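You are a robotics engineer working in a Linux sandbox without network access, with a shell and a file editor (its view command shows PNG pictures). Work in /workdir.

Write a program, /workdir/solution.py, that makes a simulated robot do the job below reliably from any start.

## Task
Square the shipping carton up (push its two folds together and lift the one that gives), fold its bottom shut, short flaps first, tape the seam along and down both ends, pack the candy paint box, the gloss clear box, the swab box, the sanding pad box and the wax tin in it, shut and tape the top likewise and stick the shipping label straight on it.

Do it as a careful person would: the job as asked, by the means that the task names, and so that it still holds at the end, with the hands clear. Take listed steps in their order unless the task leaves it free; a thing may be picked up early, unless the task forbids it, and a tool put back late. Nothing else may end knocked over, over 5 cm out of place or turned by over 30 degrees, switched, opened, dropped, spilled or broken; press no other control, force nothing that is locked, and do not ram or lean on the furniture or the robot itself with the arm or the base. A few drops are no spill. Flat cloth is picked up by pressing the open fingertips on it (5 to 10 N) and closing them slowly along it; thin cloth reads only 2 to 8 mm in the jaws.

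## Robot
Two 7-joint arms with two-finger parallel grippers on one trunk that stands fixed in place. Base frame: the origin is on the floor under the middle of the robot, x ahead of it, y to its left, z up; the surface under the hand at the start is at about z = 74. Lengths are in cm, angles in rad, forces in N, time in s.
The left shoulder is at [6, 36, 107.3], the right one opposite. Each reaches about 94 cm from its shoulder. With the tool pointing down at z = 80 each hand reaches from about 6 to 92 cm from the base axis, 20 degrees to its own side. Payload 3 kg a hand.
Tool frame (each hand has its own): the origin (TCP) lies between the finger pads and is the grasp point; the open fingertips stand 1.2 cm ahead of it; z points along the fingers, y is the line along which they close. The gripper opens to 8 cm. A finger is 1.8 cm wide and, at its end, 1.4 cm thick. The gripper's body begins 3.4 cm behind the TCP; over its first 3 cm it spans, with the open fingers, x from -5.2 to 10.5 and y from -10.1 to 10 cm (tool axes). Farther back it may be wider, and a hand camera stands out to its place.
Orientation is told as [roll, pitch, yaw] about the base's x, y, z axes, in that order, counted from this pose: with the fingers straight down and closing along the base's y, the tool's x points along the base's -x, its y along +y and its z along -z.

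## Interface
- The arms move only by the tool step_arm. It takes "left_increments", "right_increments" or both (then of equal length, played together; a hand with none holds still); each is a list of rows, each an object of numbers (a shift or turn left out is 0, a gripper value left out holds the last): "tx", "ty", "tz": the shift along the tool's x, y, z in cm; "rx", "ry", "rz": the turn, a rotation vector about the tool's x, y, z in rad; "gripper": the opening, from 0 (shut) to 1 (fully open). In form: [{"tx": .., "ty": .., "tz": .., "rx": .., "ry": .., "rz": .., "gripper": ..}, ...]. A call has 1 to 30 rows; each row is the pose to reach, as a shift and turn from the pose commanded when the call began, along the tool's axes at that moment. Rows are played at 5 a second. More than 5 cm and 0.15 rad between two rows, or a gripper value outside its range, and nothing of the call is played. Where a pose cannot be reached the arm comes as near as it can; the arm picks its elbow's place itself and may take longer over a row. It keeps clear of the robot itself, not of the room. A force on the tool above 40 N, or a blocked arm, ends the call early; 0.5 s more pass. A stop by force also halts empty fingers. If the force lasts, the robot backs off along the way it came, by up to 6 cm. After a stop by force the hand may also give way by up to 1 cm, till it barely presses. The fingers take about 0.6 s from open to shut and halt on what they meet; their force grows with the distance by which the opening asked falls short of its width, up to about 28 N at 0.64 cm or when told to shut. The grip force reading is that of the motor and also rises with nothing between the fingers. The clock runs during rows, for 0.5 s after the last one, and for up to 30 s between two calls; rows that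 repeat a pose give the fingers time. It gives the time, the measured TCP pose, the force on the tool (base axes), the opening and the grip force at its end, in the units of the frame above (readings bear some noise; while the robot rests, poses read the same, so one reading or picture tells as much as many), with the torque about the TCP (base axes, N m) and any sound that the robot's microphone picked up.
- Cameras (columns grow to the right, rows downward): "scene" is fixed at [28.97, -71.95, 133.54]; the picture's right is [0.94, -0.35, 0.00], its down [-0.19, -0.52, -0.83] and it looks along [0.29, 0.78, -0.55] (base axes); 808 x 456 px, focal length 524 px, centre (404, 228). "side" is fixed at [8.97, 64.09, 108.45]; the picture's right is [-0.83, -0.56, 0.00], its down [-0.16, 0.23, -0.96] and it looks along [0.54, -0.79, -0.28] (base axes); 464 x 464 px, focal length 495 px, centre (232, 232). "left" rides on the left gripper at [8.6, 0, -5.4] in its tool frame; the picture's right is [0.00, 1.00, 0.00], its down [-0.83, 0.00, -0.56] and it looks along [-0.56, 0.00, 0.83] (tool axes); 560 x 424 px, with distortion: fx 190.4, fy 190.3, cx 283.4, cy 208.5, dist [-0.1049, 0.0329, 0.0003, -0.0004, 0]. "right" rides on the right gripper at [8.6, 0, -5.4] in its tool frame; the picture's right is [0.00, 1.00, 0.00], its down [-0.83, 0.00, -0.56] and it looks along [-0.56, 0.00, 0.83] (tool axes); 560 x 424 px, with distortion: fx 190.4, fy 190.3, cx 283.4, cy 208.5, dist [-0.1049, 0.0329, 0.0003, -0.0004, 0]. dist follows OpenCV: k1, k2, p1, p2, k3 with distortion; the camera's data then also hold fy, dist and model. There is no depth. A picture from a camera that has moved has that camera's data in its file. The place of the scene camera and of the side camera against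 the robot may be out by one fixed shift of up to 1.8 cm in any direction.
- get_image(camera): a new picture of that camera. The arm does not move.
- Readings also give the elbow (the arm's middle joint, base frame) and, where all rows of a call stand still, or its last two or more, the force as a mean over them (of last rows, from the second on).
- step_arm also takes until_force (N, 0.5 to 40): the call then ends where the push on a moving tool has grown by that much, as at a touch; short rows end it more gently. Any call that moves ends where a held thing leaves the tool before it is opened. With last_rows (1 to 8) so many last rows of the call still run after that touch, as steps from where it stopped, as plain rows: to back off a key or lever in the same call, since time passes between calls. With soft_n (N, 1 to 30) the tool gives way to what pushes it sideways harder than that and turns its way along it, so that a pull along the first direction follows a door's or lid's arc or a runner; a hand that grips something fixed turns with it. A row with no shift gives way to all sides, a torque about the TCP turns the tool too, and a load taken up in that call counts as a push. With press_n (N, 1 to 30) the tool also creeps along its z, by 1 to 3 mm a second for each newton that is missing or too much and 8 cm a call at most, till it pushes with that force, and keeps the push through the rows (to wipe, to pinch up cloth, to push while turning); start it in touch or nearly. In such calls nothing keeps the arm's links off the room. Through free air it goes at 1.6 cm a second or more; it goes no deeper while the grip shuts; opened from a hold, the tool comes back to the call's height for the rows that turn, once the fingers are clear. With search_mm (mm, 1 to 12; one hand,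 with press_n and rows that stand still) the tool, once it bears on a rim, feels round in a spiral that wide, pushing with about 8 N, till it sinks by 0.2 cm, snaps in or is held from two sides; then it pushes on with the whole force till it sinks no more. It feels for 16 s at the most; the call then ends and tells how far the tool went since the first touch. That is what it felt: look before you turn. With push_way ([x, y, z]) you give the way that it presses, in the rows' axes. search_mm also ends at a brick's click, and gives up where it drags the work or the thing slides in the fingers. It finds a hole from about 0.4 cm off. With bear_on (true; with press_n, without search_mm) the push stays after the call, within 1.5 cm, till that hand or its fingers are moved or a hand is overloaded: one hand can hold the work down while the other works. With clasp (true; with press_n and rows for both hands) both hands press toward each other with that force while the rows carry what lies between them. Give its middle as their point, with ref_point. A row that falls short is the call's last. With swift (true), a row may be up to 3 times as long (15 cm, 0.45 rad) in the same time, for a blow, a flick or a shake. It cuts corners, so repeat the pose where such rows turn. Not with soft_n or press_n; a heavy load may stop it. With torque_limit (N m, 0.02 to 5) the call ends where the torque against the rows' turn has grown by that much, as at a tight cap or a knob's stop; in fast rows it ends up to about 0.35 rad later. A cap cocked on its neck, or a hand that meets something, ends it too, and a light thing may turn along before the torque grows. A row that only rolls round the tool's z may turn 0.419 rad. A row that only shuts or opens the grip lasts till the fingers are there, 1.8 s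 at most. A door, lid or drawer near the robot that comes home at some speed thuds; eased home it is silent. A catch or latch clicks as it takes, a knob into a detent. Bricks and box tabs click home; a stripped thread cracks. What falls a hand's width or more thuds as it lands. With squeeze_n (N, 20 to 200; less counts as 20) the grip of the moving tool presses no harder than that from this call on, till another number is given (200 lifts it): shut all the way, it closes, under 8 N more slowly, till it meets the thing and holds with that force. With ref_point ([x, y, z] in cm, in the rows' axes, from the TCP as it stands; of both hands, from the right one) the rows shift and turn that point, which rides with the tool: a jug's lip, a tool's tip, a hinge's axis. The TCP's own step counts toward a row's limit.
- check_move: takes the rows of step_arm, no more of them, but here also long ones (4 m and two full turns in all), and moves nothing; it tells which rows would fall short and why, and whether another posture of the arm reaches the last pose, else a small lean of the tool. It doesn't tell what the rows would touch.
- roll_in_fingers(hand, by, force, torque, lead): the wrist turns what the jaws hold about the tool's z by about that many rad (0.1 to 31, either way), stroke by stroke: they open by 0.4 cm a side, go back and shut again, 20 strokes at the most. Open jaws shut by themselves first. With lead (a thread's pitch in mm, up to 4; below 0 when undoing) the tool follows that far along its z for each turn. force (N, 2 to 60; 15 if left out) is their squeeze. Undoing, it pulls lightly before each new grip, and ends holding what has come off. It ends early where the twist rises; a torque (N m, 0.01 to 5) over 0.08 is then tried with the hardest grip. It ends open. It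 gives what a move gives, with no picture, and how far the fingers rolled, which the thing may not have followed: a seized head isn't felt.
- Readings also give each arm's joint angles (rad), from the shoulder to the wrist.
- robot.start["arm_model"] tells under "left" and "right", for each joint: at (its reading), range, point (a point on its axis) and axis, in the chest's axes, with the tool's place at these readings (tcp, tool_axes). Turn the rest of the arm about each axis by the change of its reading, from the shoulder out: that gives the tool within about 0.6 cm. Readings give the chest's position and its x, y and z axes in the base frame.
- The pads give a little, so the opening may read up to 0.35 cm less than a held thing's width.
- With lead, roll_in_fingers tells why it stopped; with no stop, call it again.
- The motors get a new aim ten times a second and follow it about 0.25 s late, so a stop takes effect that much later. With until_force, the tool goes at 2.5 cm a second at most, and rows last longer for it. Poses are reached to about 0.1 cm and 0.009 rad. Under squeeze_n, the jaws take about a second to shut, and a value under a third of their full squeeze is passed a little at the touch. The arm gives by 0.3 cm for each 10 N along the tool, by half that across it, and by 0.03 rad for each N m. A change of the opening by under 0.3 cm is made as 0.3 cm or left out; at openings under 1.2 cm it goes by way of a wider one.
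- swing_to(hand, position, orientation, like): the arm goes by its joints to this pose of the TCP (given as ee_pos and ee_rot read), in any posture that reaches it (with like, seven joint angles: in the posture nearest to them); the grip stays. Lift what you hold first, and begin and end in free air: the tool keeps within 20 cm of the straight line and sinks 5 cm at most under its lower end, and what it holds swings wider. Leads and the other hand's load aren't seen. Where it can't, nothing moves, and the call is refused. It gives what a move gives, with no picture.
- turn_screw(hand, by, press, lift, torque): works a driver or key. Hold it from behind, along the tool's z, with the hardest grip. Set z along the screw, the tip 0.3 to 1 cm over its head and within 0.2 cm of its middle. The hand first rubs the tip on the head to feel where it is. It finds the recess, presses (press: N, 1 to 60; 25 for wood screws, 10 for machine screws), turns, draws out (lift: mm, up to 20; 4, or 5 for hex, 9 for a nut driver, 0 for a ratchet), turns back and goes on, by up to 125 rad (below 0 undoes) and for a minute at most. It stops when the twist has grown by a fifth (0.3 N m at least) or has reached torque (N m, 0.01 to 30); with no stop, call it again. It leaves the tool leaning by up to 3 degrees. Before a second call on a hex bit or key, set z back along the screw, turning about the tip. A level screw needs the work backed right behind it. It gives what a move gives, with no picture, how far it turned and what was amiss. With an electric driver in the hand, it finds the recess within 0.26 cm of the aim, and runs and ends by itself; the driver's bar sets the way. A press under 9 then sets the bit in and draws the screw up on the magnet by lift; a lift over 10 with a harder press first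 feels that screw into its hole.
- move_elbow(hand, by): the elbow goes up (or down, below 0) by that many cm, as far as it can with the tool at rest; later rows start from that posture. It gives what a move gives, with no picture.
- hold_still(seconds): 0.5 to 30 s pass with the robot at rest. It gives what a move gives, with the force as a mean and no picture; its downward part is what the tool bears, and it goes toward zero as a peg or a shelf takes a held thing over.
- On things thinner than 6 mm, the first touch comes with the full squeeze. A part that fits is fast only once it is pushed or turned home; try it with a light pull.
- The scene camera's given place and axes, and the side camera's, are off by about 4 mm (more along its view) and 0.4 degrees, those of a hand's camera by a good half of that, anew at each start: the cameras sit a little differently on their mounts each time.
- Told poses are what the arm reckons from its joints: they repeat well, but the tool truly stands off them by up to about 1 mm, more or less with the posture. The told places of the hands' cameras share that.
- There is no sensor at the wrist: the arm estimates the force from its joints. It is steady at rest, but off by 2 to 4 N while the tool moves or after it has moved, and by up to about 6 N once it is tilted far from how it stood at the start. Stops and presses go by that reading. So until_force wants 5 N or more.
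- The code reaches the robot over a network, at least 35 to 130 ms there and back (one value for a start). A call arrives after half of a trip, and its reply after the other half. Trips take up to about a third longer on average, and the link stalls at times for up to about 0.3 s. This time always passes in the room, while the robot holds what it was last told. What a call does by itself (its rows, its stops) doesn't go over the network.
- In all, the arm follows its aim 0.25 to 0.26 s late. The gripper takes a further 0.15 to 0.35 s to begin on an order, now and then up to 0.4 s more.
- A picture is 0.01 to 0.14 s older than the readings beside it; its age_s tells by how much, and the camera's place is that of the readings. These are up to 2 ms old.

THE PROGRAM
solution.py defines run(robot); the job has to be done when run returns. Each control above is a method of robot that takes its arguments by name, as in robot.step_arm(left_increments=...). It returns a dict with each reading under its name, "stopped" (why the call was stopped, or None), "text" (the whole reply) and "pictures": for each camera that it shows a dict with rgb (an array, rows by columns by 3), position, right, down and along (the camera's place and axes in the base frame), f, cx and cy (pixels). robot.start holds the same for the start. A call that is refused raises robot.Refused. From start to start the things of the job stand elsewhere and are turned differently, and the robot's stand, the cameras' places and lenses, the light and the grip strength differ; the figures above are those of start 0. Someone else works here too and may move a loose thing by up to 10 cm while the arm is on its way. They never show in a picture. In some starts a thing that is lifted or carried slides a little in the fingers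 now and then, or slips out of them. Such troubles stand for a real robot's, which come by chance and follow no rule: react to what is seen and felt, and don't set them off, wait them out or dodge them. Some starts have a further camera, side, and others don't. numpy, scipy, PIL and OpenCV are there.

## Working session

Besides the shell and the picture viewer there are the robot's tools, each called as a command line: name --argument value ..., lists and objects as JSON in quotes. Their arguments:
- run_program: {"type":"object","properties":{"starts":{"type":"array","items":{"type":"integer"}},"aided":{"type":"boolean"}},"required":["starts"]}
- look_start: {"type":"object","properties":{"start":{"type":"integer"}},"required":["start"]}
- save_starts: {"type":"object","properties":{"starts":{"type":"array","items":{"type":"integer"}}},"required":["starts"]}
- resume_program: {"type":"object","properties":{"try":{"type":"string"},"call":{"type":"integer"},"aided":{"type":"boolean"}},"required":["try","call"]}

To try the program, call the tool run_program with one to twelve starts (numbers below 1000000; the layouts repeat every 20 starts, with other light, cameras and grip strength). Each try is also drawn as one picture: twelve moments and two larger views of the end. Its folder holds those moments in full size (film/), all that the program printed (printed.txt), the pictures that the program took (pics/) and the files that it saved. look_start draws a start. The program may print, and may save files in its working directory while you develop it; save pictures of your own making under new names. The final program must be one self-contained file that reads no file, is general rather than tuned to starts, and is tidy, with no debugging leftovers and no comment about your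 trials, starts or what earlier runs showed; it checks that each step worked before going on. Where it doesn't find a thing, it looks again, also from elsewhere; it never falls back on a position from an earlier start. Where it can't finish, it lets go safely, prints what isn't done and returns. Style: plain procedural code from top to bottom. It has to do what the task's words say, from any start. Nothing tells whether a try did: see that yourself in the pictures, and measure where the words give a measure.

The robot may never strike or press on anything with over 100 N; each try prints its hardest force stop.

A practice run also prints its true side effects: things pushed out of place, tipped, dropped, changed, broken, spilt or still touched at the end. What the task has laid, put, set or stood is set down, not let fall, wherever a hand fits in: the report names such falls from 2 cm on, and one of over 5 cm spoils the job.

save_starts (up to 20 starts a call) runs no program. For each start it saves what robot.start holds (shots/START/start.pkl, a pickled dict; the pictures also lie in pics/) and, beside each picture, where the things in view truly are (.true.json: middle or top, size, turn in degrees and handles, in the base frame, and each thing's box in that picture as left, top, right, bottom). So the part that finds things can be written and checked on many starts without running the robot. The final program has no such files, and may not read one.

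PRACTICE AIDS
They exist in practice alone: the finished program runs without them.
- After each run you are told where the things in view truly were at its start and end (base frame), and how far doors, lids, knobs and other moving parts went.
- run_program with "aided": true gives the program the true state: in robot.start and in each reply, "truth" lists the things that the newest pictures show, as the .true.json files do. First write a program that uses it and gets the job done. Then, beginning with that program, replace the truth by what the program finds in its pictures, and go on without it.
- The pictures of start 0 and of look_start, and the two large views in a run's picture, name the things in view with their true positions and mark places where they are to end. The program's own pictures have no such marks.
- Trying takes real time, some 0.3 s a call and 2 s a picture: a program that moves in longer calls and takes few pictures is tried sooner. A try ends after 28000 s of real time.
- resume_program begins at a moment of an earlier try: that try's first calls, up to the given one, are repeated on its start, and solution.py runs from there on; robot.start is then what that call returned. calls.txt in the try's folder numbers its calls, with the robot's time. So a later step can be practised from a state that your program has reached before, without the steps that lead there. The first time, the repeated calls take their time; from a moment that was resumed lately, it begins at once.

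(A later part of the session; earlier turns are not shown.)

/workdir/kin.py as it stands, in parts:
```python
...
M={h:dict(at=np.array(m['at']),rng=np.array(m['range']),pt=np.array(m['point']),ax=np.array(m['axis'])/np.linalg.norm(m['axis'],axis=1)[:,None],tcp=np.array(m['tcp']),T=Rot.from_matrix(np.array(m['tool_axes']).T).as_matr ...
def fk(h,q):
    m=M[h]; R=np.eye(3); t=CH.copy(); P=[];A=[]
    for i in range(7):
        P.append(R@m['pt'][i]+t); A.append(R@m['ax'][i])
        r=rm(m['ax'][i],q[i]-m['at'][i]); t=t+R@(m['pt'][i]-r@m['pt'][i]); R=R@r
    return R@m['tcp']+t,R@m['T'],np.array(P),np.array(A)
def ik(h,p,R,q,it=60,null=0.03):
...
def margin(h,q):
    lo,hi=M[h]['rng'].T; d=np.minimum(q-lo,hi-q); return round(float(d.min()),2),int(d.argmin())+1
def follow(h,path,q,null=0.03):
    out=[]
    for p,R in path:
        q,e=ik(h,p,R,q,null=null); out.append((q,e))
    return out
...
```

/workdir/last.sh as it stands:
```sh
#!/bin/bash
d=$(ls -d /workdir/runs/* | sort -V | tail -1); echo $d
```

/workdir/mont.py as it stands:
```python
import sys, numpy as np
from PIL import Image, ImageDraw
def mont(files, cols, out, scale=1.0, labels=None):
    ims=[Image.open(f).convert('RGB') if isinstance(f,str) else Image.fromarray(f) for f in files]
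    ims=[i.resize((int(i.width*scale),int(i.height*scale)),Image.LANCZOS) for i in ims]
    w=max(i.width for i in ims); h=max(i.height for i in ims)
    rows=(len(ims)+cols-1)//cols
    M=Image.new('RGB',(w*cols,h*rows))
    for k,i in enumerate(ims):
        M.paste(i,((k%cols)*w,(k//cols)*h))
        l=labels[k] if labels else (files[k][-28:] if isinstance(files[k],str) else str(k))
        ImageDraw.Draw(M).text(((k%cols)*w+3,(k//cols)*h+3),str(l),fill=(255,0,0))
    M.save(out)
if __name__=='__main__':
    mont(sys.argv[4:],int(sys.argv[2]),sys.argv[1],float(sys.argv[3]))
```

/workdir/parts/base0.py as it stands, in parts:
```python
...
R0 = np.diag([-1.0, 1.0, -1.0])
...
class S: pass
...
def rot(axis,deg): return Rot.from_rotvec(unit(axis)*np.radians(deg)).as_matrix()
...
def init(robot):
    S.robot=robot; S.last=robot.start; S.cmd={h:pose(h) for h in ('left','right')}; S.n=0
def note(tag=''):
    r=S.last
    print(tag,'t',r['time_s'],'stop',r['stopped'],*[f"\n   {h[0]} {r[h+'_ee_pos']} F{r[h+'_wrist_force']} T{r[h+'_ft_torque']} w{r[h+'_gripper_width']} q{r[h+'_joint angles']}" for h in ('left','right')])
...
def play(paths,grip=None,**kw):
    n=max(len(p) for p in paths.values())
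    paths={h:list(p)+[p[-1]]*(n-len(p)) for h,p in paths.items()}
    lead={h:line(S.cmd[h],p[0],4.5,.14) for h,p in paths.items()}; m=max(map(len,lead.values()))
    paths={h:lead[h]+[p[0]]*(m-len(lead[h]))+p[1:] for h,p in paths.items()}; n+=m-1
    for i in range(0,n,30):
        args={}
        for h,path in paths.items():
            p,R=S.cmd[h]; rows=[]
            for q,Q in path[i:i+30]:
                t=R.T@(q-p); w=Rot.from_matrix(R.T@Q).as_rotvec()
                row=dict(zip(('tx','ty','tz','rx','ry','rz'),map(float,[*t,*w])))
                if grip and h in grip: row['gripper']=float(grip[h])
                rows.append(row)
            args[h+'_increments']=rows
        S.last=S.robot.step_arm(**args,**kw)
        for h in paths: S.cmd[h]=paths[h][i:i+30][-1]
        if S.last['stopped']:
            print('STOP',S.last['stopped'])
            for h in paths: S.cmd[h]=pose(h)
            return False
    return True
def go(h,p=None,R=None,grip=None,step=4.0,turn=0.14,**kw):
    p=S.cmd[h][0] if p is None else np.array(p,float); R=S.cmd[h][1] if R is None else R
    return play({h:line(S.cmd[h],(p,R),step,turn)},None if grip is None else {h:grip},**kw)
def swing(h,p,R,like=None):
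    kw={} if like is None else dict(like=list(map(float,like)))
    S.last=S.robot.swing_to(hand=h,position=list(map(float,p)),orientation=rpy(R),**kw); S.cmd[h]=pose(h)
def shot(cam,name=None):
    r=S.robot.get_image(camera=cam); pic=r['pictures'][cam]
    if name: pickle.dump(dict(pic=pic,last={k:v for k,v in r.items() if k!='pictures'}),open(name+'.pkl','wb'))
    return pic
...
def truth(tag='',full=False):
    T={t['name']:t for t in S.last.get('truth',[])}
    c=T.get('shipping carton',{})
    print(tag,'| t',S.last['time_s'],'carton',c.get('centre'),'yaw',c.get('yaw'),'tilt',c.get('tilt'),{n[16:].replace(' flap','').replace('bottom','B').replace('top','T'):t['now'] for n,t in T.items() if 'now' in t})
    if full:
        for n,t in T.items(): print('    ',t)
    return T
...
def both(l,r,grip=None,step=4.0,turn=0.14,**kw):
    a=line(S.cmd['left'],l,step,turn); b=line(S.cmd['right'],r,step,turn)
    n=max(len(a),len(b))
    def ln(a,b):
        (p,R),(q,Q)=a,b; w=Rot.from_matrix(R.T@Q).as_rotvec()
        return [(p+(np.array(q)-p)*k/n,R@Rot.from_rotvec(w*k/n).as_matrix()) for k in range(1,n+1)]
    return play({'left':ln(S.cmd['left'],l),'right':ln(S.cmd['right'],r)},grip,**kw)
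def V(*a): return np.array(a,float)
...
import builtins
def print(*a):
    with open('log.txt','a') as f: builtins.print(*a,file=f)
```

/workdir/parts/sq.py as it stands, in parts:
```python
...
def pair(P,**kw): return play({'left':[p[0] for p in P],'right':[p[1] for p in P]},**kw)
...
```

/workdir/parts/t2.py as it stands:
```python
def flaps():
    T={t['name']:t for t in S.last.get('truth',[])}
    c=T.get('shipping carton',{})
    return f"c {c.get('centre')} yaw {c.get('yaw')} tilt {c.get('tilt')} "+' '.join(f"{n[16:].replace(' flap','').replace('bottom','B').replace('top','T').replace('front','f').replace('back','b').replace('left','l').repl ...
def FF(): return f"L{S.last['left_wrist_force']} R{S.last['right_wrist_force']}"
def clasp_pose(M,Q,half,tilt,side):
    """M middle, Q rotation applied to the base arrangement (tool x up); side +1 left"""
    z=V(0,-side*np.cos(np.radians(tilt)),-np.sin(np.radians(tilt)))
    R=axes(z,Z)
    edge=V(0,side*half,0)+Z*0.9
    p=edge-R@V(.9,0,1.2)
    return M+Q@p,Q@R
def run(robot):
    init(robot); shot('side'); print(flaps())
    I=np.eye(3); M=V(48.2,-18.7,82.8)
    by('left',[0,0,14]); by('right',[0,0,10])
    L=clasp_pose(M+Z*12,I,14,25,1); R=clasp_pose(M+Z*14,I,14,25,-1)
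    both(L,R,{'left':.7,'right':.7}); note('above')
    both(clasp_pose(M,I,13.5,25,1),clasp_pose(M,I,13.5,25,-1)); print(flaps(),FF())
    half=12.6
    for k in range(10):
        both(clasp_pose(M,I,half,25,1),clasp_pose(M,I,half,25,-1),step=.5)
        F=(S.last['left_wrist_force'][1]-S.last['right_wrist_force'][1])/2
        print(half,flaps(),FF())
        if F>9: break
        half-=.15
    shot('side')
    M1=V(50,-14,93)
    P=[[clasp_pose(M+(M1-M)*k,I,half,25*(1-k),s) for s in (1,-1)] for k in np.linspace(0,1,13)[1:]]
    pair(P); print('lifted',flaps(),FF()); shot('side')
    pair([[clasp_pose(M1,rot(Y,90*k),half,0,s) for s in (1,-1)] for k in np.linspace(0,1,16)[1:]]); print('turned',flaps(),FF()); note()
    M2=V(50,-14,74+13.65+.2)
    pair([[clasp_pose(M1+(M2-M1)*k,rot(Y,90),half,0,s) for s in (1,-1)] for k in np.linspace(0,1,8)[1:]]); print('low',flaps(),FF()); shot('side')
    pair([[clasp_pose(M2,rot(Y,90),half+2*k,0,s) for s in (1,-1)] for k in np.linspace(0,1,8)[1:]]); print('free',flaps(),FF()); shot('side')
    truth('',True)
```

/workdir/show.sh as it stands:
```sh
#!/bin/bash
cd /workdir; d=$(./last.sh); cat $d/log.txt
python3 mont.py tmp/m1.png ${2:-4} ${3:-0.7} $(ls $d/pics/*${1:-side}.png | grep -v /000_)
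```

```bash
cd /workdir; ./show.sh side 4 0.6 | cut -c1-330
```

```text
c [48.2, -18.7, 74.2] yaw -90.0 tilt 0 rwall=90.2 rT=-0.0 rB=-0.0 lwall=90.2 bwall=89.8 lB=0.0 lT=0.0 bT=0.0
above t 71.3 stop None 
   l [48.25, -3.33, 95.4] F[-2.7, -0.4, -0.2] T[0.04, 0.05, 0.22] w5.59 q[-0.86, 1.496, 1.304, 2.328, -1.274, 0.22, -3.604] 
   r [48.15, -34.17, 97.35] F[0.4, -0.6, -0.3] T[-0.16, 0.03, 0.38] w5.59 q[0.031, 0.063, -0.393, 2.436, 1.045, 1.447, 0.593]
c [48.2, -18.7, 74.2] yaw -90.0 tilt 0 lwall=90.2 rwall=90.2 lB=0.0 rB=-0.0 rT=-0.0 lT=0.0 bwall=89.8 bB=0.0 L[-2.7, -0.2, 2.0] R[-0.5, 0.3, -1.0]
12.6 c [48.2, -18.7, 74.2] yaw -90.0 tilt 0 lwall=89.3 rwall=89.3 rB=-0.0 lB=0.0 lT=0.0 rT=-0.0 bwall=90.7 bB=0.0 L[-2.0, 2.2, 2.1] R[0.2, -2.0, 0.4]
12.45 c [48.2, -18.6, 74.2] yaw -90.0 tilt 0 lwall=89.1 rwall=89.1 rB=-0.0 lB=0.0 lT=0.0 rT=-0.0 bwall=90.9 bB=0.0 L[-1.6, 2.0, 1.7] R[-0.3, -1.6, 0.6]
12.299999999999999 c [48.2, -18.6, 74.2] yaw -90.0 tilt 0 lwall=88.9 rwall=88.9 rB=-0.0 lT=0.0 lB=0.0 rT=-0.0 bwall=91.1 bB=0.0 L[-2.2, 5.1, 1.3] R[-0.2, -4.4, 0.3]
12.149999999999999 c [48.2, -18.6, 74.2] yaw -90.0 tilt 0 lwall=88.7 rwall=88.7 rB=-0.0 lT=0.0 lB=0.0 rT=-0.0 bwall=91.3 bB=0.0 L[-2.2, 8.8, 0.9] R[1.2, -7.1, 0.0]
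11.999999999999998 c [48.2, -18.6, 74.2] yaw -90.0 tilt 0 lwall=88.8 rwall=88.8 lT=0.0 rB=-0.0 rT=-0.0 lB=0.0 bwall=91.2 bB=0.0 L[-2.4, 9.0, 1.7] R[1.0, -9.4, -0.8]
lifted c [48.2, -19.6, 75.8] yaw -90.0 tilt 8 lwall=106.5 rwall=106.5 rT=-0.0 lT=0.0 lB=0.0 rB=-0.0 bwall=73.5 L[-2.7, 3.9, 0.1] R[1.3, -4.3, -0.1]
turned c [50.9, -21.9, 78.4] yaw -103.0 tilt 20 rwall=128.5 lB=3.1 rB=-0.0 lwall=128.5 rT=-2.1 fB=0.0 fT=3.3 bB=-1.2 L[-3.0, 2.0, -0.1] R[6.3, 0.4, 25.1]
 t 81.8 stop None 
   l [48.13, -4.94, 84.17] F[-3.0, 2.0, -0.1] T[-0.17, 0.2, 0.06] w5.59 q[-0.656, 1.452, 1.052, 2.286, -0.81, -0.11, -2.552] 
   r [48.91, -31.32, 85.8] F[6.3, 0.4, 25.1] T[-2.08, -0.66, 1.03] w5.59 q[0.091, 0.386, -0.363, 2.382, 1.239, 1.395, 1.894]
STOP stopped in row 2 (right hand): the force on the tool passed its limit at 53 N (the readings are from after the stop); the commanded pose is now the measured one
low c [51.1, -21.8, 78.2] yaw -102.0 tilt 18 rwall=126.5 lB=4.1 rB=-0.0 lwall=126.5 rT=-2.1 fB=0.0 fT=2.4 bB=-1.3 L[-3.6, 0.1, 1.2] R[1.4, -0.6, 2.5]
free c [50.9, -15.9, 78.9] yaw -105.0 tilt 16 rwall=106.2 lB=1.7 lwall=106.2 rB=-0.0 rT=-2.1 lT=0.0 bwall=73.8 bB=-1.2 L[-3.0, 1.0, -0.6] R[-0.3, -3.0, 9.1]
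 | t 84.4 carton [50.9, -15.9, 78.9] yaw -105.0 tilt 16 {'right wall': 106.2, 'left B': 1.7, 'left wall': 106.2, 'right B': -0.0, 'right T': -2.1, 'left T': 0.0, 'back wall': 73.8, 'back B': -1.2}
     {'name': 'shipping carton', 'centre': [50.9, -15.9, 78.9], 'size': [24.0, 10.1, 0.4], 'yaw': -105.0, 'tilt': 16, 'foot_top_z': [75.4, 82.3]}
     {'name': 'candy paint box', 'centre': [40.6, 25.0, 76.7], 'size': [10.4, 4.0, 3.8], 'yaw': 0.0, 'tilt': 0, 'foot_top_z': [74.8, 78.6]}
     {'name': 'shipping carton inside', 'top': [48.0, -17.0, 88.2], 'size': [22.8, 15.8], 'yaw': -105.0}
     {'name': 'gloss clear box', 'centre': [56.6, 25.0, 76.7], 'size': [10.4, 4.0, 3.8], 'yaw': 0.0, 'tilt': 0, 'foot_top_z': [74.8, 78.6]}
     {'name': 'swab box', 'centre': [39.1, 15.0, 75.9], 'size': [8.0, 4.5, 2.2], 'yaw': 0.0, 'tilt': 0, 'foot_top_z': [74.8, 77.0]}
     {'name': 'sanding pad box', 'centre': [50.6, 20.2, 76.3], 'size': [7.4, 5.2, 3.0], 'yaw': -8.0, 'tilt': 0, 'foot_top_z': [74.8, 77.8]}
     {'name': 'wax tin', 'centre': [60.8, 15.0, 76.1], 'size': [5.2, 5.2, 2.6], 'yaw': -90.0, 'tilt': 0, 'foot_top_z': [74.8, 77.4]}
     {'name': 'shipping label', 'centre': [69.0, -28.0, 81.5], 'size': [7.6, 11.4, 0.0], 'yaw': -90.0, 'tilt': 0, 'foot_top_z': [81.4, 81.6]}
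     {'name': 'shipping carton right wall', 'centre': [49.8, -27.2, 85.1], 'moves': 'turns', 'axis': [-0.95, 0.21, 0.21], 'pivot': [47.9, -27.4, 76.8], 'now': 106.2, 'shut_open': [90.0, 0.0]}
     {'name': 'shipping carton left bottom flap', 'centre': [47.2, -2.3, 91.5], 'handles': [[44.5, -1.5, 94.9]], 'moves': 'turns', 'axis': [0.23, 0.05, 0.97], 'pivot': [51.4, -3.0, 90.5], 'now': 1.7, 'shut_open': [90.0, 0.0]}
     {'name': 'shipping carton left wall', 'centre': [55.8, -4.0, 89.5], 'moves': 'turns', 'axis': [-0.95, 0.21, 0.21], 'pivot': [57.7, -3.8, 97.8], 'now': 106.2, 'shut_open': [90.0, 0.0]}
     {'name': 'shipping carton right bottom flap', 'centre': [41.3, -25.3, 87.0], 'handles': [[37.3, -24.7, 85.1]], 'moves': 'turns', 'axis': [-0.23, -0.05, -0.97], 'pivot': [45.4, -26.2, 86.1], 'now': -0.0, 'shut_open': [90.0, 0.0]}
     {'name': 'shipping carton right top flap', 'centre': [58.4, -29.2, 83.2], 'handles': [[61.7, -30.0, 82.5]], 'moves': 'turns', 'axis': [0.23, 0.05, 0.97], 'pivot': [54.3, -28.1, 84.1], 'now': -2.1, 'shut_open': [90.0, 0.0]}
     {'name': 'shipping carton left top flap', 'centre': [64.4, -5.8, 87.6], 'handles': [[67.7, -6.6, 86.9]], 'moves': 'turns', 'axis': [-0.23, -0.05, -0.97], 'pivot': [60.3, -5.0, 88.5], 'now': 0.0, 'shut_open': [90.0, 0.0]}
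     {'name': 'shipping carton back wall', 'centre': [54.8, -15.2, 95.8], 'moves': 'turns', 'axis': [-0.95, 0.21, 0.21], 'pivot': [51.8, -26.6, 93.4], 'now': 73.8, 'shut_open': [90.0, 0.0]}
     {'name': 'shipping carton back bottom flap', 'centre': [45.9, -13.3, 97.9], 'handles': [[41.6, -16.3, 98.0]], 'moves': 'turns', 'axis': [-0.25, -0.95, -0.18], 'pivot': [50.0, -14.2, 96.9], 'now': -1.2, 'shut_open': [90.0, 0.0]}
```

View /workdir/tmp/m1.png

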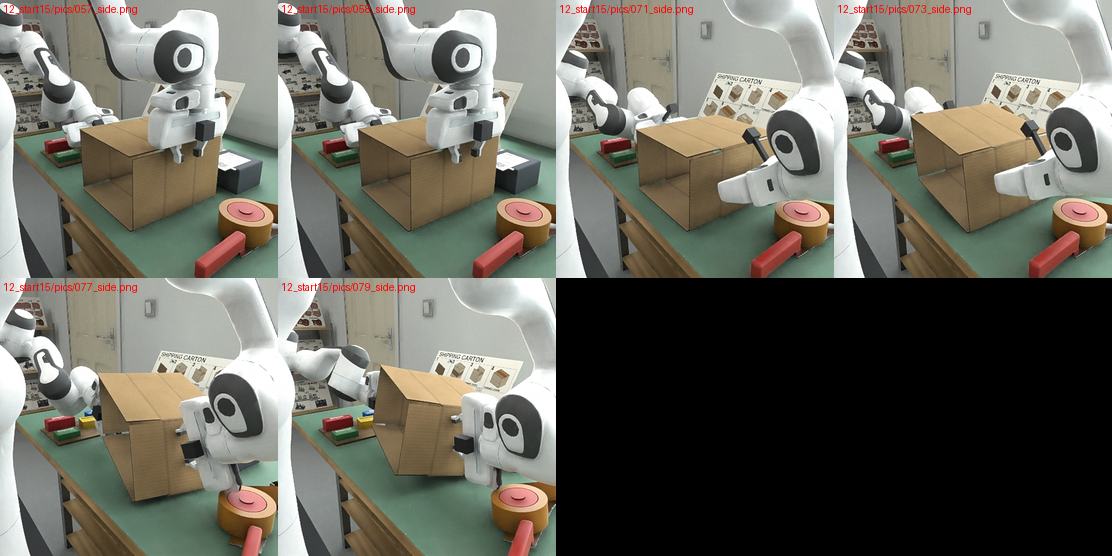

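```bash
cd /workdir; tail -22 runs/012_start15/calls.txt; python3 - <<'EOF'
import json,glob
for f in sorted(glob.glob('runs/012_start15/pics/*right*.json'))[:3]: print(f)
EOF
cat runs/012_start15/printed.txt | head; ls runs/012_start15/film
```

```text
41 60.5 s step_arm
42 61.9 s step_arm
43 63.4 s step_arm
44 63.4 s get_image
45 63.5 s get_image
46 64.9 s step_arm
47 66.1 s step_arm
48 71.3 s step_arm
49 72.8 s step_arm
50 73.9 s step_arm
51 74.7 s step_arm
52 75.5 s step_arm
53 76.3 s step_arm
54 77.0 s step_arm
55 77.1 s get_image
56 78.1 s step_arm
57 78.2 s get_image
58 81.8 s step_arm
59 82.8 s step_arm
60 82.9 s get_image
61 84.4 s step_arm
62 84.5 s get_image
00_26s.png
01_32s.png
02_38s.png
03_44s.png
04_49s.png
05_55s.png
06_60s.png
07_66s.png
08_71s.png
09_77s.png
10_83s.png
11_84s.png
```

```bash
cd /workdir; cat > parts/t3.py <<'EOF'
def run(robot):
    init(robot); shot('side'); print(flaps())
    I=np.eye(3); M=V(48.2,-18.7,82.8); half=12.0
    M1=V(50,-14,93)
    S.cmd['left']=clasp_pose(M,I,half,25,1); S.cmd['right']=clasp_pose(M,I,half,25,-1)
    P=[[clasp_pose(M+(M1-M)*k,I,half,25*(1-k),s) for s in (1,-1)] for k in np.linspace(0,1,13)[1:]]
    pair(P); print('lifted',flaps(),FF()); print(S.last['text'][:900]); print(S.last.keys())
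EOF
sed -n '1,/^def run/p' parts/t2.py | head -n -1 > parts/h2.py; cat parts/base0.py parts/sq.py parts/h2.py parts/t3.py > solution.py
```

```text
(no output)
```

resume_program --try "012_start15" --call 55 --aided true

```text
start 15: the program ran to its end; ended at 78 s after 2 calls; force stops 0; side effects: pk carton right is still touched; pk carton left is still touched; picture: runs/013_start15/film.png
truly, at the start (base frame, cm): shipping carton middle [48.1, -6.5, 74.2], turned -90.0 degrees; candy paint box middle [40.6, 25.0, 76.7], turned 0.0 degrees; shipping carton inside top [43.6, -6.5, 82.8], turned -90.0 degrees; gloss clear box middle [56.6, 25.0, 76.7], turned 0.0 degrees; swab box middle [39.1, 15.0, 75.9], turned 0.0 degrees; sanding pad box middle [50.4, 15.0, 76.3], turned 0.0 degrees; wax tin middle [60.8, 15.0, 76.1], turned -90.0 degrees; shipping label middle [69.0, -28.0, 81.5], turned -90.0 degrees; shipping carton back top flap middle [57.5, -23.5, 75.2], turned to 0.0 degrees (shut 90.0, open 0.0); shipping carton right top flap middle [57.1, -27.0, 74.5], turned to -0.0 degrees (shut 90.0, open 0.0); shipping carton back wall middle [48.1, -23.5, 75.2], turned to 178.0 degrees (shut 90.0, open 0.0); shipping carton right wall middle [48.1, -27.0, 74.5], turned to 2.0 degrees (shut 90.0, open 0.0); label feeder middle [71.6, -28.0, 77.7], turned -90.0 degrees; shipping carton back bottom flap middle [38.7, -23.5, 75.2], turned to 0.0 degrees (shut 90.0, open 0.0); red tape gun middle [50.6, -46.0, 76.9], turned 5.0 degrees; shipping carton right bottom flap middle [39.1, -27.0, 74.5], turned to -0.0 degrees (shut 90.0, open 0.0)
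truly, at the end (base frame, cm): shipping carton middle [48.2, -19.6, 75.9], turned -90.0 degrees; candy paint box middle [40.6, 25.0, 76.7], turned 0.0 degrees; gloss clear box middle [56.6, 25.0, 76.7], turned 0.0 degrees; swab box middle [39.1, 15.0, 75.9], turned 0.0 degrees; sanding pad box middle [50.6, 20.2, 76.3], turned -8.0 degrees; wax tin middle [60.8, 15.0, 76.1], turned -90.0 degrees; shipping label middle [69.0, -28.0, 81.5], turned -90.0 degrees; shipping carton left wall middle [48.2, -6.2, 86.2], turned to 107.4 degrees (shut 90.0, open 0.0); shipping carton right wall middle [48.3, -30.3, 82.8], turned to 107.4 degrees (shut 90.0, open 0.0); shipping carton right top flap middle [57.3, -30.3, 82.8], turned to -0.0 degrees (shut 90.0, open 0.0); shipping carton left top flap middle [57.1, -6.1, 86.2], turned to 0.0 degrees (shut 90.0, open 0.0); shipping carton left bottom flap middle [39.2, -6.3, 86.2], turned to 0.0 degrees (shut 90.0, open 0.0); shipping carton right bottom flap middle [39.3, -30.4, 82.8], turned to -0.0 degrees (shut 90.0, open 0.0); shipping carton back wall middle [48.2, -16.9, 93.1], turned to 72.6 degrees (shut 90.0, open 0.0); red tape gun middle [50.6, -46.0, 76.9], turned 5.0 degrees; shipping carton front top flap middle [57.6, -19.5, 75.9], turned to 0.0 degrees (shut 90.0, open 0.0)
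truly, parts that move: shipping carton back top flap turns from 90 (shut) to 0 (open) degrees: 0 at the start, 0 to 0 on the way, 0 at the end; shipping carton right top flap turns from 90 (shut) to 0 (open) degrees: -0 at the start, -0 to -0 on the way, -0 at the end; shipping carton back wall turns from 90 (shut) to 0 (open) degrees: 178 at the start, 72.6 to 178 on the way, 72.6 at the end; shipping carton right wall turns from 90 (shut) to 0 (open) degrees: 2 at the start, 2 to 107.4 on the way, 107.4 at the end; shipping carton back bottom flap turns from 90 (shut) to 0 (open) degrees: 0 at the start, 0 to 0 on the way, 0 at the end; shipping carton right bottom flap turns from 90 (shut) to 0 (open) degrees: -0 at the start, -0 to -0 on the way, -0 at the end; shipping carton left wall turns from 90 (shut) to 0 (open) degrees: 90.2 at the start, 88.7 to 107.4 on the way, 107.4 at the end; shipping carton left bottom flap turns from 90 (shut) to 0 (open) degrees: 0 at the start, 0 to 0 on the way, 0 at the end
```

```bash
cd /workdir; cat $(./last.sh)/log.txt
```

```text
c [48.2, -18.6, 74.2] yaw -90.0 tilt 0 lwall=88.8 rwall=88.8 lT=0.0 rB=-0.0 rT=-0.0 lB=0.0 bwall=91.2 bB=0.0
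lifted c [48.2, -19.6, 75.7] yaw -90.0 tilt 7 lwall=106.1 rwall=106.0 rT=-0.0 lT=0.0 lB=0.0 rB=-0.0 bwall=74.0 L[-3.0, 3.2, 0.0] R[0.7, -3.7, 0.3]
time_s: 78.2
left_ee_pos: [48.19, -4.74, 84.2]
left_ee_rot: [-0.009, 1.161, 1.573]
left_wrist_force: [-3.0, 3.2, 0.0]
left_ft_torque: [0.14, 0.32, 0.07]
left_gripper_width: 5.59
left_gripper_force: 0.1
left_joint angles: [-0.785, 1.719, 1.114, 2.178, -1.482, 0.152, -3.656]
left_elbow: [32.91, 52.51, 99.01]
left hand out of reach, approached as far as the arm can: row 2 (row 2: joint 2, 7 at its end (1 is at the shoulder); short by 0.9 cm and 0.052 rad)
right_ee_pos: [48.5, -31.62, 85.1]
right_ee_rot: [0.007, 1.206, -1.559]
right_wrist_force: [0.7, -3.7, 0.3]
right_ft_torque: [-0.1, -0.1, 0.49]
right_gripper_width: 5.59
right_gripper_force: 0.0
right_joint angles: [0.007, 0.422, -0.304, 2.37, 1.237, 1.435, 0.319]
right_elbow: [26.11, -38.31, 132.89]
left joints allow a turn about the tool's z of: [0.0, -6.283]
right joints allow a turn about the tool's z of: [1.745, -4.014]
chest position
dict_keys(['stopped', 'text', 'time_s', 'left_ee_pos', 'left_ee_rot', 'left_wrist_force', 'left_ft_torque', 'left_gripper_width', 'left_gripper_force', 'left_joint angles', 'left_elbow', 'left hand out of reach, approached as far as the arm can', 'right_ee_pos', 'right_ee_rot', 'right_wrist_force', 'right_ft_torque', 'right_gripper_width', 'right_gripper_force', 'right_joint angles', 'right_elbow', "left joints allow a turn about the tool's z of", "right joints allow a turn about the tool's z of", 'chest position', 'chest axes', 'truth', 'pictures'])
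```

```bash
cd /workdir; python3 - <<'EOF'
import numpy as np
from kin import *
np.set_printoptions(precision=2,suppress=True,linewidth=200)
for h in M:
    print(h); print(M[h]['rng'].T); print(M[h]['at']); print(M[h]['pt']); print(M[h]['ax']); print(M[h]['tcp'])
EOF
```

```text
left
[[-2.86 -1.73 -2.86  0.1  -2.86 -0.58 -3.65]
 [ 2.86  1.73  2.86  3.04  2.86  3.12  2.08]]
[ 0.09  0.06  0.03  2.21 -0.    0.87  0.12]
[[ 6.   36.    0.  ]
 [ 6.   36.    0.  ]
 [ 7.94 35.82 31.54]
 [16.12 34.81 31.03]
 [50.5  30.55 12.53]
 [50.5  30.55 12.53]
 [59.23 29.47  1.83]]
[[ 0.    0.   -1.  ]
 [ 0.09  1.    0.  ]
 [-0.06  0.01 -1.  ]
 [ 0.12  0.99 -0.  ]
 [-0.76  0.09  0.65]
 [ 0.12  0.99  0.  ]
 [ 0.   -0.    1.  ]]
[59.23 29.47 -8.17]
right
[[-2.86 -1.73 -2.86  0.1  -2.86 -0.58 -3.65]
 [ 2.86  1.73  2.86  3.04  2.86  3.12  2.08]]
[ 0.2  -0.02  0.13  2.07  0.    1.1   0.32]
[[  6.   -36.     0.  ]
 [  6.   -36.     0.  ]
 [  5.24 -36.15  31.59]
 [ 13.06 -33.53  31.79]
 [ 49.05 -21.49  21.66]
 [ 49.05 -21.49  21.66]
 [ 57.4  -18.7   10.96]]
[[ 0.    0.    1.  ]
 [-0.2   0.98  0.  ]
 [-0.02 -0.    1.  ]
 [-0.32  0.95 -0.  ]
 [ 0.84  0.28 -0.46]
 [-0.32  0.95  0.  ]
 [ 0.    0.   -1.  ]]
[ 57.4  -18.7    0.96]
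```

```bash
cd /workdir; cat > tmp/k.py <<'EOF'
import numpy as np
from kin import *
exec(open('parts/base0.py').read().replace('def print(','def _print('))
exec(open('parts/h2.py').read())
np.set_printoptions(precision=2,suppress=True,linewidth=200)
I=np.eye(3); M_=V(48.2,-18.7,82.8); M1=V(50,-14,93); M2=V(50,-14,87.8)
for h,s in (('left',1),('right',-1)):
    p,R=clasp_pose(M_+Z*12,I,14,25,s)
    q,e=ik(h,p,R,[0,0.06,-.39,2.4,1.05,1.45,.59],it=200)
    print(h,q,e)
    path=[clasp_pose(M_+Z*12*(1-k),I,13,25,s) for k in np.linspace(0,1,5)]+[clasp_pose(M_+(M1-M_)*k,I,12,25*(1-k),s) for k in np.linspace(0,1,5)]+[clasp_pose(M1,rot(Y,90*k),12,0,s) for k in np.linspace(0,1,7)]+[clasp_pose(M2,rot(Y,90),12,0,s)]
    for q,e in follow(h,path,q)[::3]: print(q,round(e,2),margin(h,q),fk(h,q)[2][3])
EOF
PYTHONPATH=. python3 tmp/k.py
```

```text
Traceback (most recent call last):
  File "/workdir/tmp/k.py", line 3, in <module>
    exec(open('parts/base0.py').read().replace('def print(','def _print('))
    ~~~~^^^^^^^^^^^^^^^^^^^^^^^^^^^^^^^^^^^^^^^^^^^^^^^^^^^^^^^^^^^^^^^^^^^
  File "<string>", line 1, in <module>
ModuleNotFoundError: No module named 'cv2'
```

```bash
cd /workdir; cat > py <<'EOF'
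#!/bin/bash
cd /workdir; PYTHONPATH=/workdir:$PYTHONPATH exec python3 "$@"
EOF
chmod +x py; ./py tmp/k.py
```

```text
left [0.49 0.2  0.08 2.32 1.76 0.88 0.68] 0.00024421066602494534
[0.5  0.21 0.09 2.3  1.77 0.86 0.69] 0.0 (0.74, 4) [ 18.53  28.31 136.47]
[0.48 0.43 0.1  2.24 1.87 0.89 0.48] 0.0 (0.8, 4) [ 23.94  25.76 132.61]
[0.4  0.48 0.13 2.23 1.9  1.01 0.41] 0.0 (0.81, 4) [ 25.75  26.35 131.47]
[0.23 0.43 0.15 2.3  1.89 1.37 0.38] 0.0 (0.74, 4) [ 25.68  30.15 132.71]
[0.18 0.43 0.21 2.29 1.87 1.35 0.9 ] 0.0 (0.74, 4) [ 25.92  30.74 132.65]
[0.09 0.44 0.29 2.29 1.86 1.32 1.68] 0.0 (0.4, 7) [ 26.3   31.71 132.53]
right [ 0.02  0.11 -0.37  2.44  1.07  1.43  0.55] 3.5399475330927405e-06
[ 0.03  0.1  -0.36  2.45  1.08  1.41  0.56] 0.0 (0.59, 4) [ 16.95 -38.6  137.97]
[ 0.02  0.35 -0.33  2.4   1.18  1.38  0.37] 0.0 (0.64, 4) [ 24.22 -38.34 134.31]
[-0.    0.42 -0.29  2.37  1.25  1.46  0.33] 0.0 (0.67, 4) [ 26.09 -38.41 132.95]
[-0.06  0.41 -0.23  2.34  1.35  1.76  0.37] 0.0 (0.7, 4) [ 25.73 -39.09 133.15]
[-0.05  0.41 -0.24  2.34  1.36  1.76  0.89] 0.0 (0.7, 4) [ 25.77 -38.94 133.14]
[-0.02  0.41 -0.27  2.34  1.36  1.77  1.68] 0.0 (0.4, 7) [ 25.88 -38.55 133.09]
```

```bash
cd /workdir; python3 - <<'EOF'
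s=open('parts/base0.py').read()
s=s.replace("""        if S.last['stopped']:
            print('STOP',S.last['stopped'])""","""        odd=[l for l in S.last['text'].split('\\n') if any(w in l.lower() for w in ('out of reach','sound','heard','left the','slip'))]
        if odd: print('!!',odd)
        if S.last['stopped'] or 'out of reach' in S.last['text']:
            print('STOP',S.last['stopped'])""")
open('parts/base0.py','w').write(s)
s=open('parts/t2.py').read()
s=s[s.index('def run'):]
s=s.replace("""    both(L,R,{'left':.7,'right':.7}); note('above')""","""    go('right',*R,grip=.7); swing('left',*L,like=[0.49,0.2,0.08,2.32,1.76,0.88,0.68]); go('left',*L,grip=.7); note('above')""").replace("    truth('',True)\n","")
open('parts/t3.py','w').write(s)
EOF
cat parts/base0.py parts/sq.py parts/h2.py parts/t3.py > solution.py
```

```text
(no output)
```

resume_program --try "011_start15" --call 44 --aided true

```text
start 15: the program ran to its end; ended at 90 s after 20 calls; force stops 0; side effects: pk gun is still touched; picture: runs/014_start15/film.png
truly, at the start (base frame, cm): shipping carton middle [48.1, -6.5, 74.2], turned -90.0 degrees; candy paint box middle [40.6, 25.0, 76.7], turned 0.0 degrees; shipping carton inside top [43.6, -6.5, 82.8], turned -90.0 degrees; gloss clear box middle [56.6, 25.0, 76.7], turned 0.0 degrees; swab box middle [39.1, 15.0, 75.9], turned 0.0 degrees; sanding pad box middle [50.4, 15.0, 76.3], turned 0.0 degrees; wax tin middle [60.8, 15.0, 76.1], turned -90.0 degrees; shipping label middle [69.0, -28.0, 81.5], turned -90.0 degrees; shipping carton back top flap middle [57.5, -23.5, 75.2], turned to 0.0 degrees (shut 90.0, open 0.0); shipping carton right top flap middle [57.1, -27.0, 74.5], turned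 to -0.0 degrees (shut 90.0, open 0.0); shipping carton back wall middle [48.1, -23.5, 75.2], turned to 178.0 degrees (shut 90.0, open 0.0); shipping carton right wall middle [48.1, -27.0, 74.5], turned to 2.0 degrees (shut 90.0, open 0.0); label feeder middle [71.6, -28.0, 77.7], turned -90.0 degrees; shipping carton back bottom flap middle [38.7, -23.5, 75.2], turned to 0.0 degrees (shut 90.0, open 0.0); red tape gun middle [50.6, -46.0, 76.9], turned 5.0 degrees; shipping carton right bottom flap middle [39.1, -27.0, 74.5], turned to -0.0 degrees (shut 90.0, open 0.0)
truly, at the end (base frame, cm): shipping carton middle [38.3, -14.1, 87.6], turned -90.0 degrees; candy paint box middle [40.6, 25.0, 76.7], turned 0.0 degrees; shipping carton inside top [46.9, -14.2, 92.1], turned -90.0 degrees; gloss clear box middle [56.6, 25.0, 76.7], turned 0.0 degrees; swab box middle [39.1, 15.0, 75.9], turned 0.0 degrees; sanding pad box middle [50.6, 20.2, 76.3], turned -8.0 degrees; wax tin middle [60.8, 15.0, 76.1], turned -90.0 degrees; shipping label middle [69.0, -28.0, 81.5], turned -90.0 degrees; shipping carton right wall middle [46.9, -26.2, 87.6], turned to 90.6 degrees (shut 90.0, open 0.0); shipping carton left wall middle [47.0, -1.9, 87.6], turned to 90.6 degrees (shut 90.0, open 0.0); shipping carton right bottom flap middle [46.9, -26.2, 96.6], turned to -0.0 degrees (shut 90.0, open 0.0); shipping carton left bottom flap middle [47.0, -1.9, 96.6], turned to 0.1 degrees (shut 90.0, open 0.0); shipping carton right top flap middle [46.9, -26.2, 78.7], turned to -0.0 degrees (shut 90.0, open 0.0); shipping carton left top flap middle [47.0, -1.9, 78.7], turned to 0.0 degrees (shut 90.0, open 0.0); shipping carton back wall middle [55.6, -14.0, 87.6], turned to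 89.4 degrees (shut 90.0, open 0.0); shipping carton back bottom flap middle [55.6, -14.0, 97.0], turned to 0.0 degrees (shut 90.0, open 0.0)
truly, parts that move: shipping carton back top flap turns from 90 (shut) to 0 (open) degrees: 0 at the start, 0 to 0 on the way, 0 at the end; shipping carton right top flap turns from 90 (shut) to 0 (open) degrees: -0 at the start, -0 to -0 on the way, -0 at the end; shipping carton back wall turns from 90 (shut) to 0 (open) degrees: 178 at the start, 89 to 178 on the way, 89.4 at the end; shipping carton right wall turns from 90 (shut) to 0 (open) degrees: 2 at the start, 2 to 91 on the way, 90.6 at the end; shipping carton back bottom flap turns from 90 (shut) to 0 (open) degrees: 0 at the start, 0 to 0 on the way, 0 at the end; shipping carton right bottom flap turns from 90 (shut) to 0 (open) degrees: -0 at the start, -0 to -0 on the way, -0 at the end; shipping carton left wall turns from 90 (shut) to 0 (open) degrees: 90.2 at the start, 85.3 to 91 on the way, 90.6 at the end; shipping carton left bottom flap turns from 90 (shut) to 0 (open) degrees: 0 at the start, 0 to 0.1 on the way, 0.1 at the end
```

```bash
cd /workdir; ./show.sh side 3 0.6 | cut -c1-250
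```

```text
c [48.2, -18.7, 74.2] yaw -90.0 tilt 0 rwall=90.2 rT=-0.0 rB=-0.0 lwall=90.2 bwall=89.8 lB=0.0 lT=0.0 bT=0.0
above t 73.9 stop None 
   l [48.23, -3.22, 95.4] F[-3.3, -0.4, -0.2] T[0.07, 0.13, 0.2] w5.59 q[0.464, 0.201, 0.106, 2.32, 1.758, 0.878, 0.674] 
   r [48.14, -34.14, 97.39] F[0.9, 0.2, 0.7] T[-0.21, 0.15, 0.32] w5.59 q[0.037, 0.059, -0.396, 2.438, 1.042, 1.442, 0.597]
c [48.4, -18.6, 74.2] yaw -91.0 tilt 0 rwall=85.4 lwall=85.4 lB=0.1 rB=-0.0 rT=-0.0 lT=0.0 bwall=94.6 bB=0.0 L[-2.4, 1.6, 1.5] R[1.2, 0.0, 0.6]
12.6 c [48.3, -18.4, 74.2] yaw -91.0 tilt 0 rwall=87.1 lwall=87.1 lB=0.1 rB=-0.0 rT=-0.0 lT=0.0 bwall=92.9 bB=0.0 L[-2.1, 1.5, 0.8] R[1.5, 0.2, -0.5]
12.45 c [48.3, -18.3, 74.2] yaw -91.0 tilt 0 lwall=87.5 rwall=87.5 lB=0.1 rB=-0.0 rT=-0.0 lT=0.0 bwall=92.5 bB=0.0 L[-2.7, 1.3, -0.3] R[1.2, -0.6, -1.3]
12.299999999999999 c [48.4, -18.3, 74.2] yaw -90.0 tilt 0 lwall=87.4 rwall=87.4 lB=0.1 rB=-0.0 lT=0.0 rT=-0.0 bwall=92.6 bB=0.0 L[-2.6, 4.3, -0.1] R[1.3, -3.0, -1.1]
12.149999999999999 c [48.4, -18.3, 74.2] yaw -90.0 tilt 0 lwall=87.3 rwall=87.3 lB=0.1 rB=-0.0 lT=0.0 rT=-0.0 bwall=92.7 bB=0.0 L[-2.5, 6.5, 0.2] R[1.1, -5.7, -1.4]
11.999999999999998 c [48.4, -18.3, 74.2] yaw -90.0 tilt 0 lwall=87.3 rwall=87.3 rB=-0.0 lB=0.1 lT=0.0 rT=-0.0 bwall=92.7 bB=0.0 L[-2.2, 10.0, 1.2] R[1.3, -9.9, -0.9]
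lifted c [49.6, -14.0, 81.1] yaw -90.0 tilt 1 lwall=90.6 rwall=90.6 lT=0.0 rT=-0.0 lB=0.1 rB=-0.0 bwall=89.4 bT=0.0 L[-2.3, 8.9, -1.8] R[1.4, -9.5, -0.9]
turned c [38.2, -14.0, 93.3] yaw -91.0 tilt 90 lwall=90.9 rwall=90.9 lT=0.0 rT=-0.0 lB=0.1 rB=-0.0 bwall=89.1 bT=0.0 L[-2.1, 9.4, -0.3] R[0.7, -8.0, -1.1]
 t 86.3 stop None 
   l [50.12, -0.4, 92.92] F[-2.1, 9.4, -0.3] T[0.1, 0.13, -0.04] w5.59 q[0.222, 0.428, 0.152, 2.299, 1.881, 1.372, 1.95] 
   r [49.96, -27.62, 92.97] F[0.7, -8.0, -1.1] T[0.04, -0.01, 0.5] w5.59 q[-0.01, 0.414, -0.29, 2.337, 1.356, 1.78, 1.939]
low c [38.1, -14.0, 88.1] yaw -91.0 tilt 90 lwall=91.0 rwall=91.0 lT=0.0 rT=-0.0 lB=0.1 rB=-0.0 bwall=89.0 bT=0.0 L[-1.9, 9.6, 1.2] R[0.4, -8.5, 1.7]
free c [38.3, -14.1, 87.6] yaw -90.0 tilt 90 rwall=90.6 lwall=90.6 rB=-0.0 lB=0.1 rT=-0.0 lT=0.0 bwall=89.4 bB=0.0 L[-1.9, -1.2, -1.1] R[0.2, 1.2, 1.0]
```

View /workdir/tmp/m1.png

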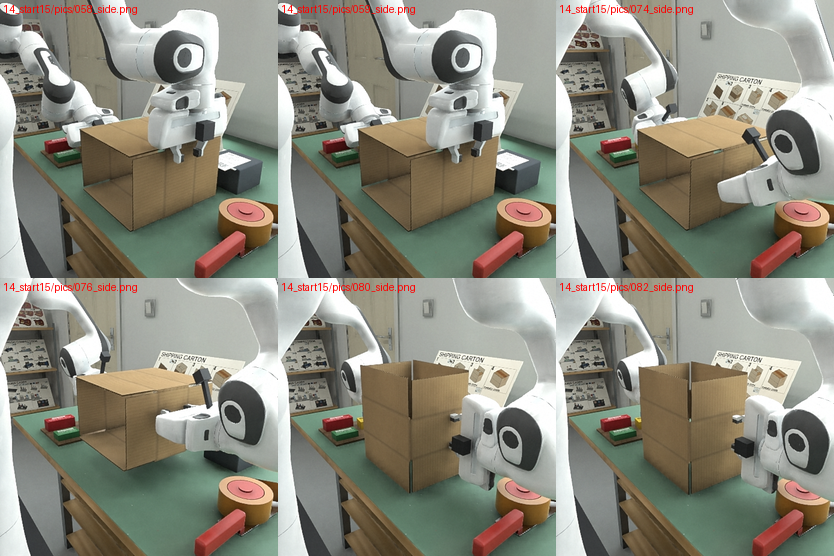

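```bash
cd /workdir; tail -2 runs/014_start15/calls.txt; cat > parts/t3.py <<'EOF'
def fl(*names):
    T={t['name']:t for t in S.last.get('truth',[])}; c=T.get('shipping carton',{})
    return f"c {c.get('centre')} {c.get('yaw')} "+' '.join(f"{n}={T.get('shipping carton '+n+' flap',{}).get('now')}" for n in names)+f" F{S.last['right_wrist_force']} t{S.last['time_s']}"
def run(robot):
    init(robot); shot('side')
    both((S.cmd['left'][0]+V(0,3,20),S.cmd['left'][1]),(S.cmd['right'][0]+V(0,-1,20),S.cmd['right'][1]))
    swing('left',V(50,25,110),R0,like=[0.094, 0.061, 0.028, 2.211, -0.002, 0.869, 0.124])
    swing('right',V(49.5,-30,108),R0,like=[0.199, -0.024, 0.126, 2.068, 0.003, 1.098, 0.323])
    shot('side'); print(flaps())
    def at(phi,r=7.5,off=0):
        t=np.radians(phi)
        tip=V(49.5,-26.2+r*np.sin(t),92.35+r*np.cos(t))+(.2+off)*V(0,-np.cos(t),np.sin(t))
        k=np.interp(phi,[80,100],[1,-1])
        return tip+V(0,-1.4*k,1.2),R0
    go('right',at(0)[0]+V(0,-1,5),R0,grip=0); go('right',*at(0))
    a0=0
    for a1,wait in [(45,0),(90,0),(90,10),(105,0),(118,0)]:
        for a in np.arange(a0,a1+1,15)[1:].tolist()+[a1]:
            play({'right':[at(b) for b in np.linspace(a0,a,3)[1:]]}); a0=a
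        if wait: S.last=robot.hold_still(seconds=wait)
        print('at',a1,fl('right bottom')); shot('side')
        play({'right':[at(b) for b in np.linspace(a1,0,12)[1:]]}); a0=0
        print('  released',fl('right bottom'))
        S.last=robot.hold_still(seconds=3); print('  later',fl('right bottom'))
    shot('side')
EOF
cat parts/base0.py parts/sq.py parts/h2.py parts/t3.py > solution.py
```

```text
63 90.3 s step_arm
64 90.4 s get_image
```

resume_program --try "014_start15" --call 64 --aided true

```text
start 15: the program ran to its end; ended at 179 s after 58 calls; force stops 6, the hardest at 46 N; side effects: none; picture: runs/015_start15/film.png
truly, at the start (base frame, cm): shipping carton middle [48.1, -6.5, 74.2], turned -90.0 degrees; candy paint box middle [40.6, 25.0, 76.7], turned 0.0 degrees; shipping carton inside top [43.6, -6.5, 82.8], turned -90.0 degrees; gloss clear box middle [56.6, 25.0, 76.7], turned 0.0 degrees; swab box middle [39.1, 15.0, 75.9], turned 0.0 degrees; sanding pad box middle [50.4, 15.0, 76.3], turned 0.0 degrees; wax tin middle [60.8, 15.0, 76.1], turned -90.0 degrees; shipping label middle [69.0, -28.0, 81.5], turned -90.0 degrees; shipping carton back top flap middle [57.5, -23.5, 75.2], turned to 0.0 degrees (shut 90.0, open 0.0); shipping carton right top flap middle [57.1, -27.0, 74.5], turned to -0.0 degrees (shut 90.0, open 0.0); shipping carton back wall middle [48.1, -23.5, 75.2], turned to 178.0 degrees (shut 90.0, open 0.0); shipping carton right wall middle [48.1, -27.0, 74.5], turned to 2.0 degrees (shut 90.0, open 0.0); label feeder middle [71.6, -28.0, 77.7], turned -90.0 degrees; shipping carton back bottom flap middle [38.7, -23.5, 75.2], turned to 0.0 degrees (shut 90.0, open 0.0);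 red tape gun middle [50.6, -46.0, 76.9], turned 5.0 degrees; shipping carton right bottom flap middle [39.1, -27.0, 74.5], turned to -0.0 degrees (shut 90.0, open 0.0)
truly, at the end (base frame, cm): shipping carton middle [37.1, -3.9, 87.6], turned -86.0 degrees; candy paint box middle [40.6, 25.0, 76.7], turned 0.0 degrees; shipping carton inside top [45.8, -3.3, 92.1], turned -86.0 degrees; gloss clear box middle [56.6, 25.0, 76.7], turned 0.0 degrees; swab box middle [39.1, 15.0, 75.9], turned 0.0 degrees; sanding pad box middle [50.6, 20.2, 76.3], turned -8.0 degrees; wax tin middle [60.8, 15.0, 76.1], turned -90.0 degrees; shipping label middle [69.0, -28.0, 81.5], turned -90.0 degrees; shipping carton right bottom flap middle [46.6, -12.6, 95.1], turned to 49.2 degrees (shut 90.0, open 0.0); shipping carton right wall middle [46.7, -15.8, 87.6], turned to 87.3 degrees (shut 90.0, open 0.0); shipping carton left bottom flap middle [45.0, 8.5, 96.6], turned to -0.1 degrees (shut 90.0, open 0.0); shipping carton back bottom flap middle [54.6, -3.5, 97.0], turned to -1.4 degrees (shut 90.0, open 0.0); shipping carton right top flap middle [46.7, -15.8, 78.7], turned to -0.0 degrees (shut 90.0, open 0.0); shipping carton front bottom flap middle [37.1, -3.9, 97.0], turned to 0.0 degrees (shut 90.0, open 0.0); shipping carton back wall middle [54.5, -3.5, 87.6], turned to 92.7 degrees (shut 90.0, open 0.0); shipping carton left wall middle [45.0, 8.5, 87.6], turned to 87.3 degrees (shut 90.0, open 0.0)
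truly, parts that move: shipping carton back top flap turns from 90 (shut) to 0 (open) degrees: 0 at the start, -1.3 to 2.6 on the way, 1.4 at the end; shipping carton right top flap turns from 90 (shut) to 0 (open) degrees: -0 at the start, -0 to -0 on the way, -0 at the end; shipping carton back wall turns from 90 (shut) to 0 (open) degrees: 178 at the start, 89 to 178 on the way, 92.7 at the end; shipping carton right wall turns from 90 (shut) to 0 (open) degrees: 2 at the start, 2 to 91 on the way, 87.3 at the end; shipping carton back bottom flap turns from 90 (shut) to 0 (open) degrees: 0 at the start, -1.5 to 0.1 on the way, -1.4 at the end; shipping carton right bottom flap turns from 90 (shut) to 0 (open) degrees: -0 at the start, -0 to 84.2 on the way, 49.2 at the end; shipping carton left wall turns from 90 (shut) to 0 (open) degrees: 90.2 at the start, 85.3 to 91 on the way, 87.3 at the end; shipping carton left bottom flap turns from 90 (shut) to 0 (open) degrees: 0 at the start, -0.1 to 0.1 on the way, -0.1 at the end
```

```bash
cd /workdir; ./show.sh side 5 0.45 | cut -c1-250
```

```text
!! ['left hand out of reach, approached as far as the arm can: row 5 (row 5: joint 7 at its end (1 is at the shoulder); short by 2.8 cm and 0.0 rad)', 'right hand out of reach, approached as far as the arm can: row 5 (row 5: joint 7 at its end (1 is 
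STOP None
c [37.3, -11.9, 87.6] yaw -95.0 tilt 90 rB=0.1 bB=0.0 rwall=89.5 fB=0.0 bwall=90.5 lB=0.1 rT=-0.0 lwall=89.5
at 45 c [36.8, -8.0, 87.6] -91.0 right bottom=2.1 F[1.8, -3.6, 0.7] t106.6
  released c [36.8, -8.0, 87.6] -91.0 right bottom=1.5 F[1.6, -1.8, 1.1] t109.4
  later c [36.8, -8.0, 87.6] -91.0 right bottom=1.5 F[1.6, -1.9, 1.1] t113.0
STOP stopped in row 2 (right hand): the force on the tool passed its limit at 40 N (the readings are from after the stop); the commanded pose is now the measured one
STOP stopped in row 2 (right hand): the force on the tool passed its limit at 41 N (the readings are from after the stop); the commanded pose is now the measured one
at 90 c [37.2, -5.8, 87.7] -87.0 right bottom=11.9 F[0.6, -0.8, 9.3] t120.0
  released c [36.6, -6.0, 87.6] -87.0 right bottom=9.7 F[0.5, -1.5, 0.0] t122.8
  later c [36.6, -6.0, 87.6] -87.0 right bottom=9.7 F[0.9, -1.5, 0.7] t126.4
at 90 c [36.9, -7.1, 88.5] -87.0 right bottom=84.2 F[2.1, -2.0, 10.8] t143.9
  released c [36.8, -5.9, 87.6] -87.0 right bottom=49.2 F[0.4, -0.8, 1.3] t146.7
  later c [36.8, -5.9, 87.6] -87.0 right bottom=49.2 F[0.3, -0.8, 1.2] t150.3
STOP stopped in row 2 (right hand): the force on the tool passed its limit at 46 N (the readings are from after the stop); the commanded pose is now the measured one
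STOP stopped in row 2 (right hand): the force on the tool passed its limit at 40 N (the readings are from after the stop); the commanded pose is now the measured one
at 105 c [37.3, -4.6, 87.6] -86.0 right bottom=60.3 F[0.6, -4.3, 8.7] t158.3
  released c [36.8, -5.6, 87.6] -87.0 right bottom=49.2 F[1.3, -0.9, -0.7] t161.2
  later c [36.8, -5.6, 87.6] -87.0 right bottom=49.2 F[1.2, -1.0, -0.7] t164.7
STOP stopped in row 2 (right hand): the force on the tool passed its limit at 44 N (the readings are from after the stop); the commanded pose is now the measured one
STOP stopped in row 2 (right hand): the force on the tool passed its limit at 40 N (the readings are from after the stop); the commanded pose is now the measured one
at 118 c [37.3, -4.0, 87.6] -86.0 right bottom=69.8 F[1.8, -2.5, 5.5] t172.8
  released c [37.1, -3.9, 87.6] -86.0 right bottom=49.2 F[1.5, -0.8, 0.3] t175.7
  later c [37.1, -3.9, 87.6] -86.0 right bottom=49.2 F[1.5, -0.9, 0.2] t179.2
```

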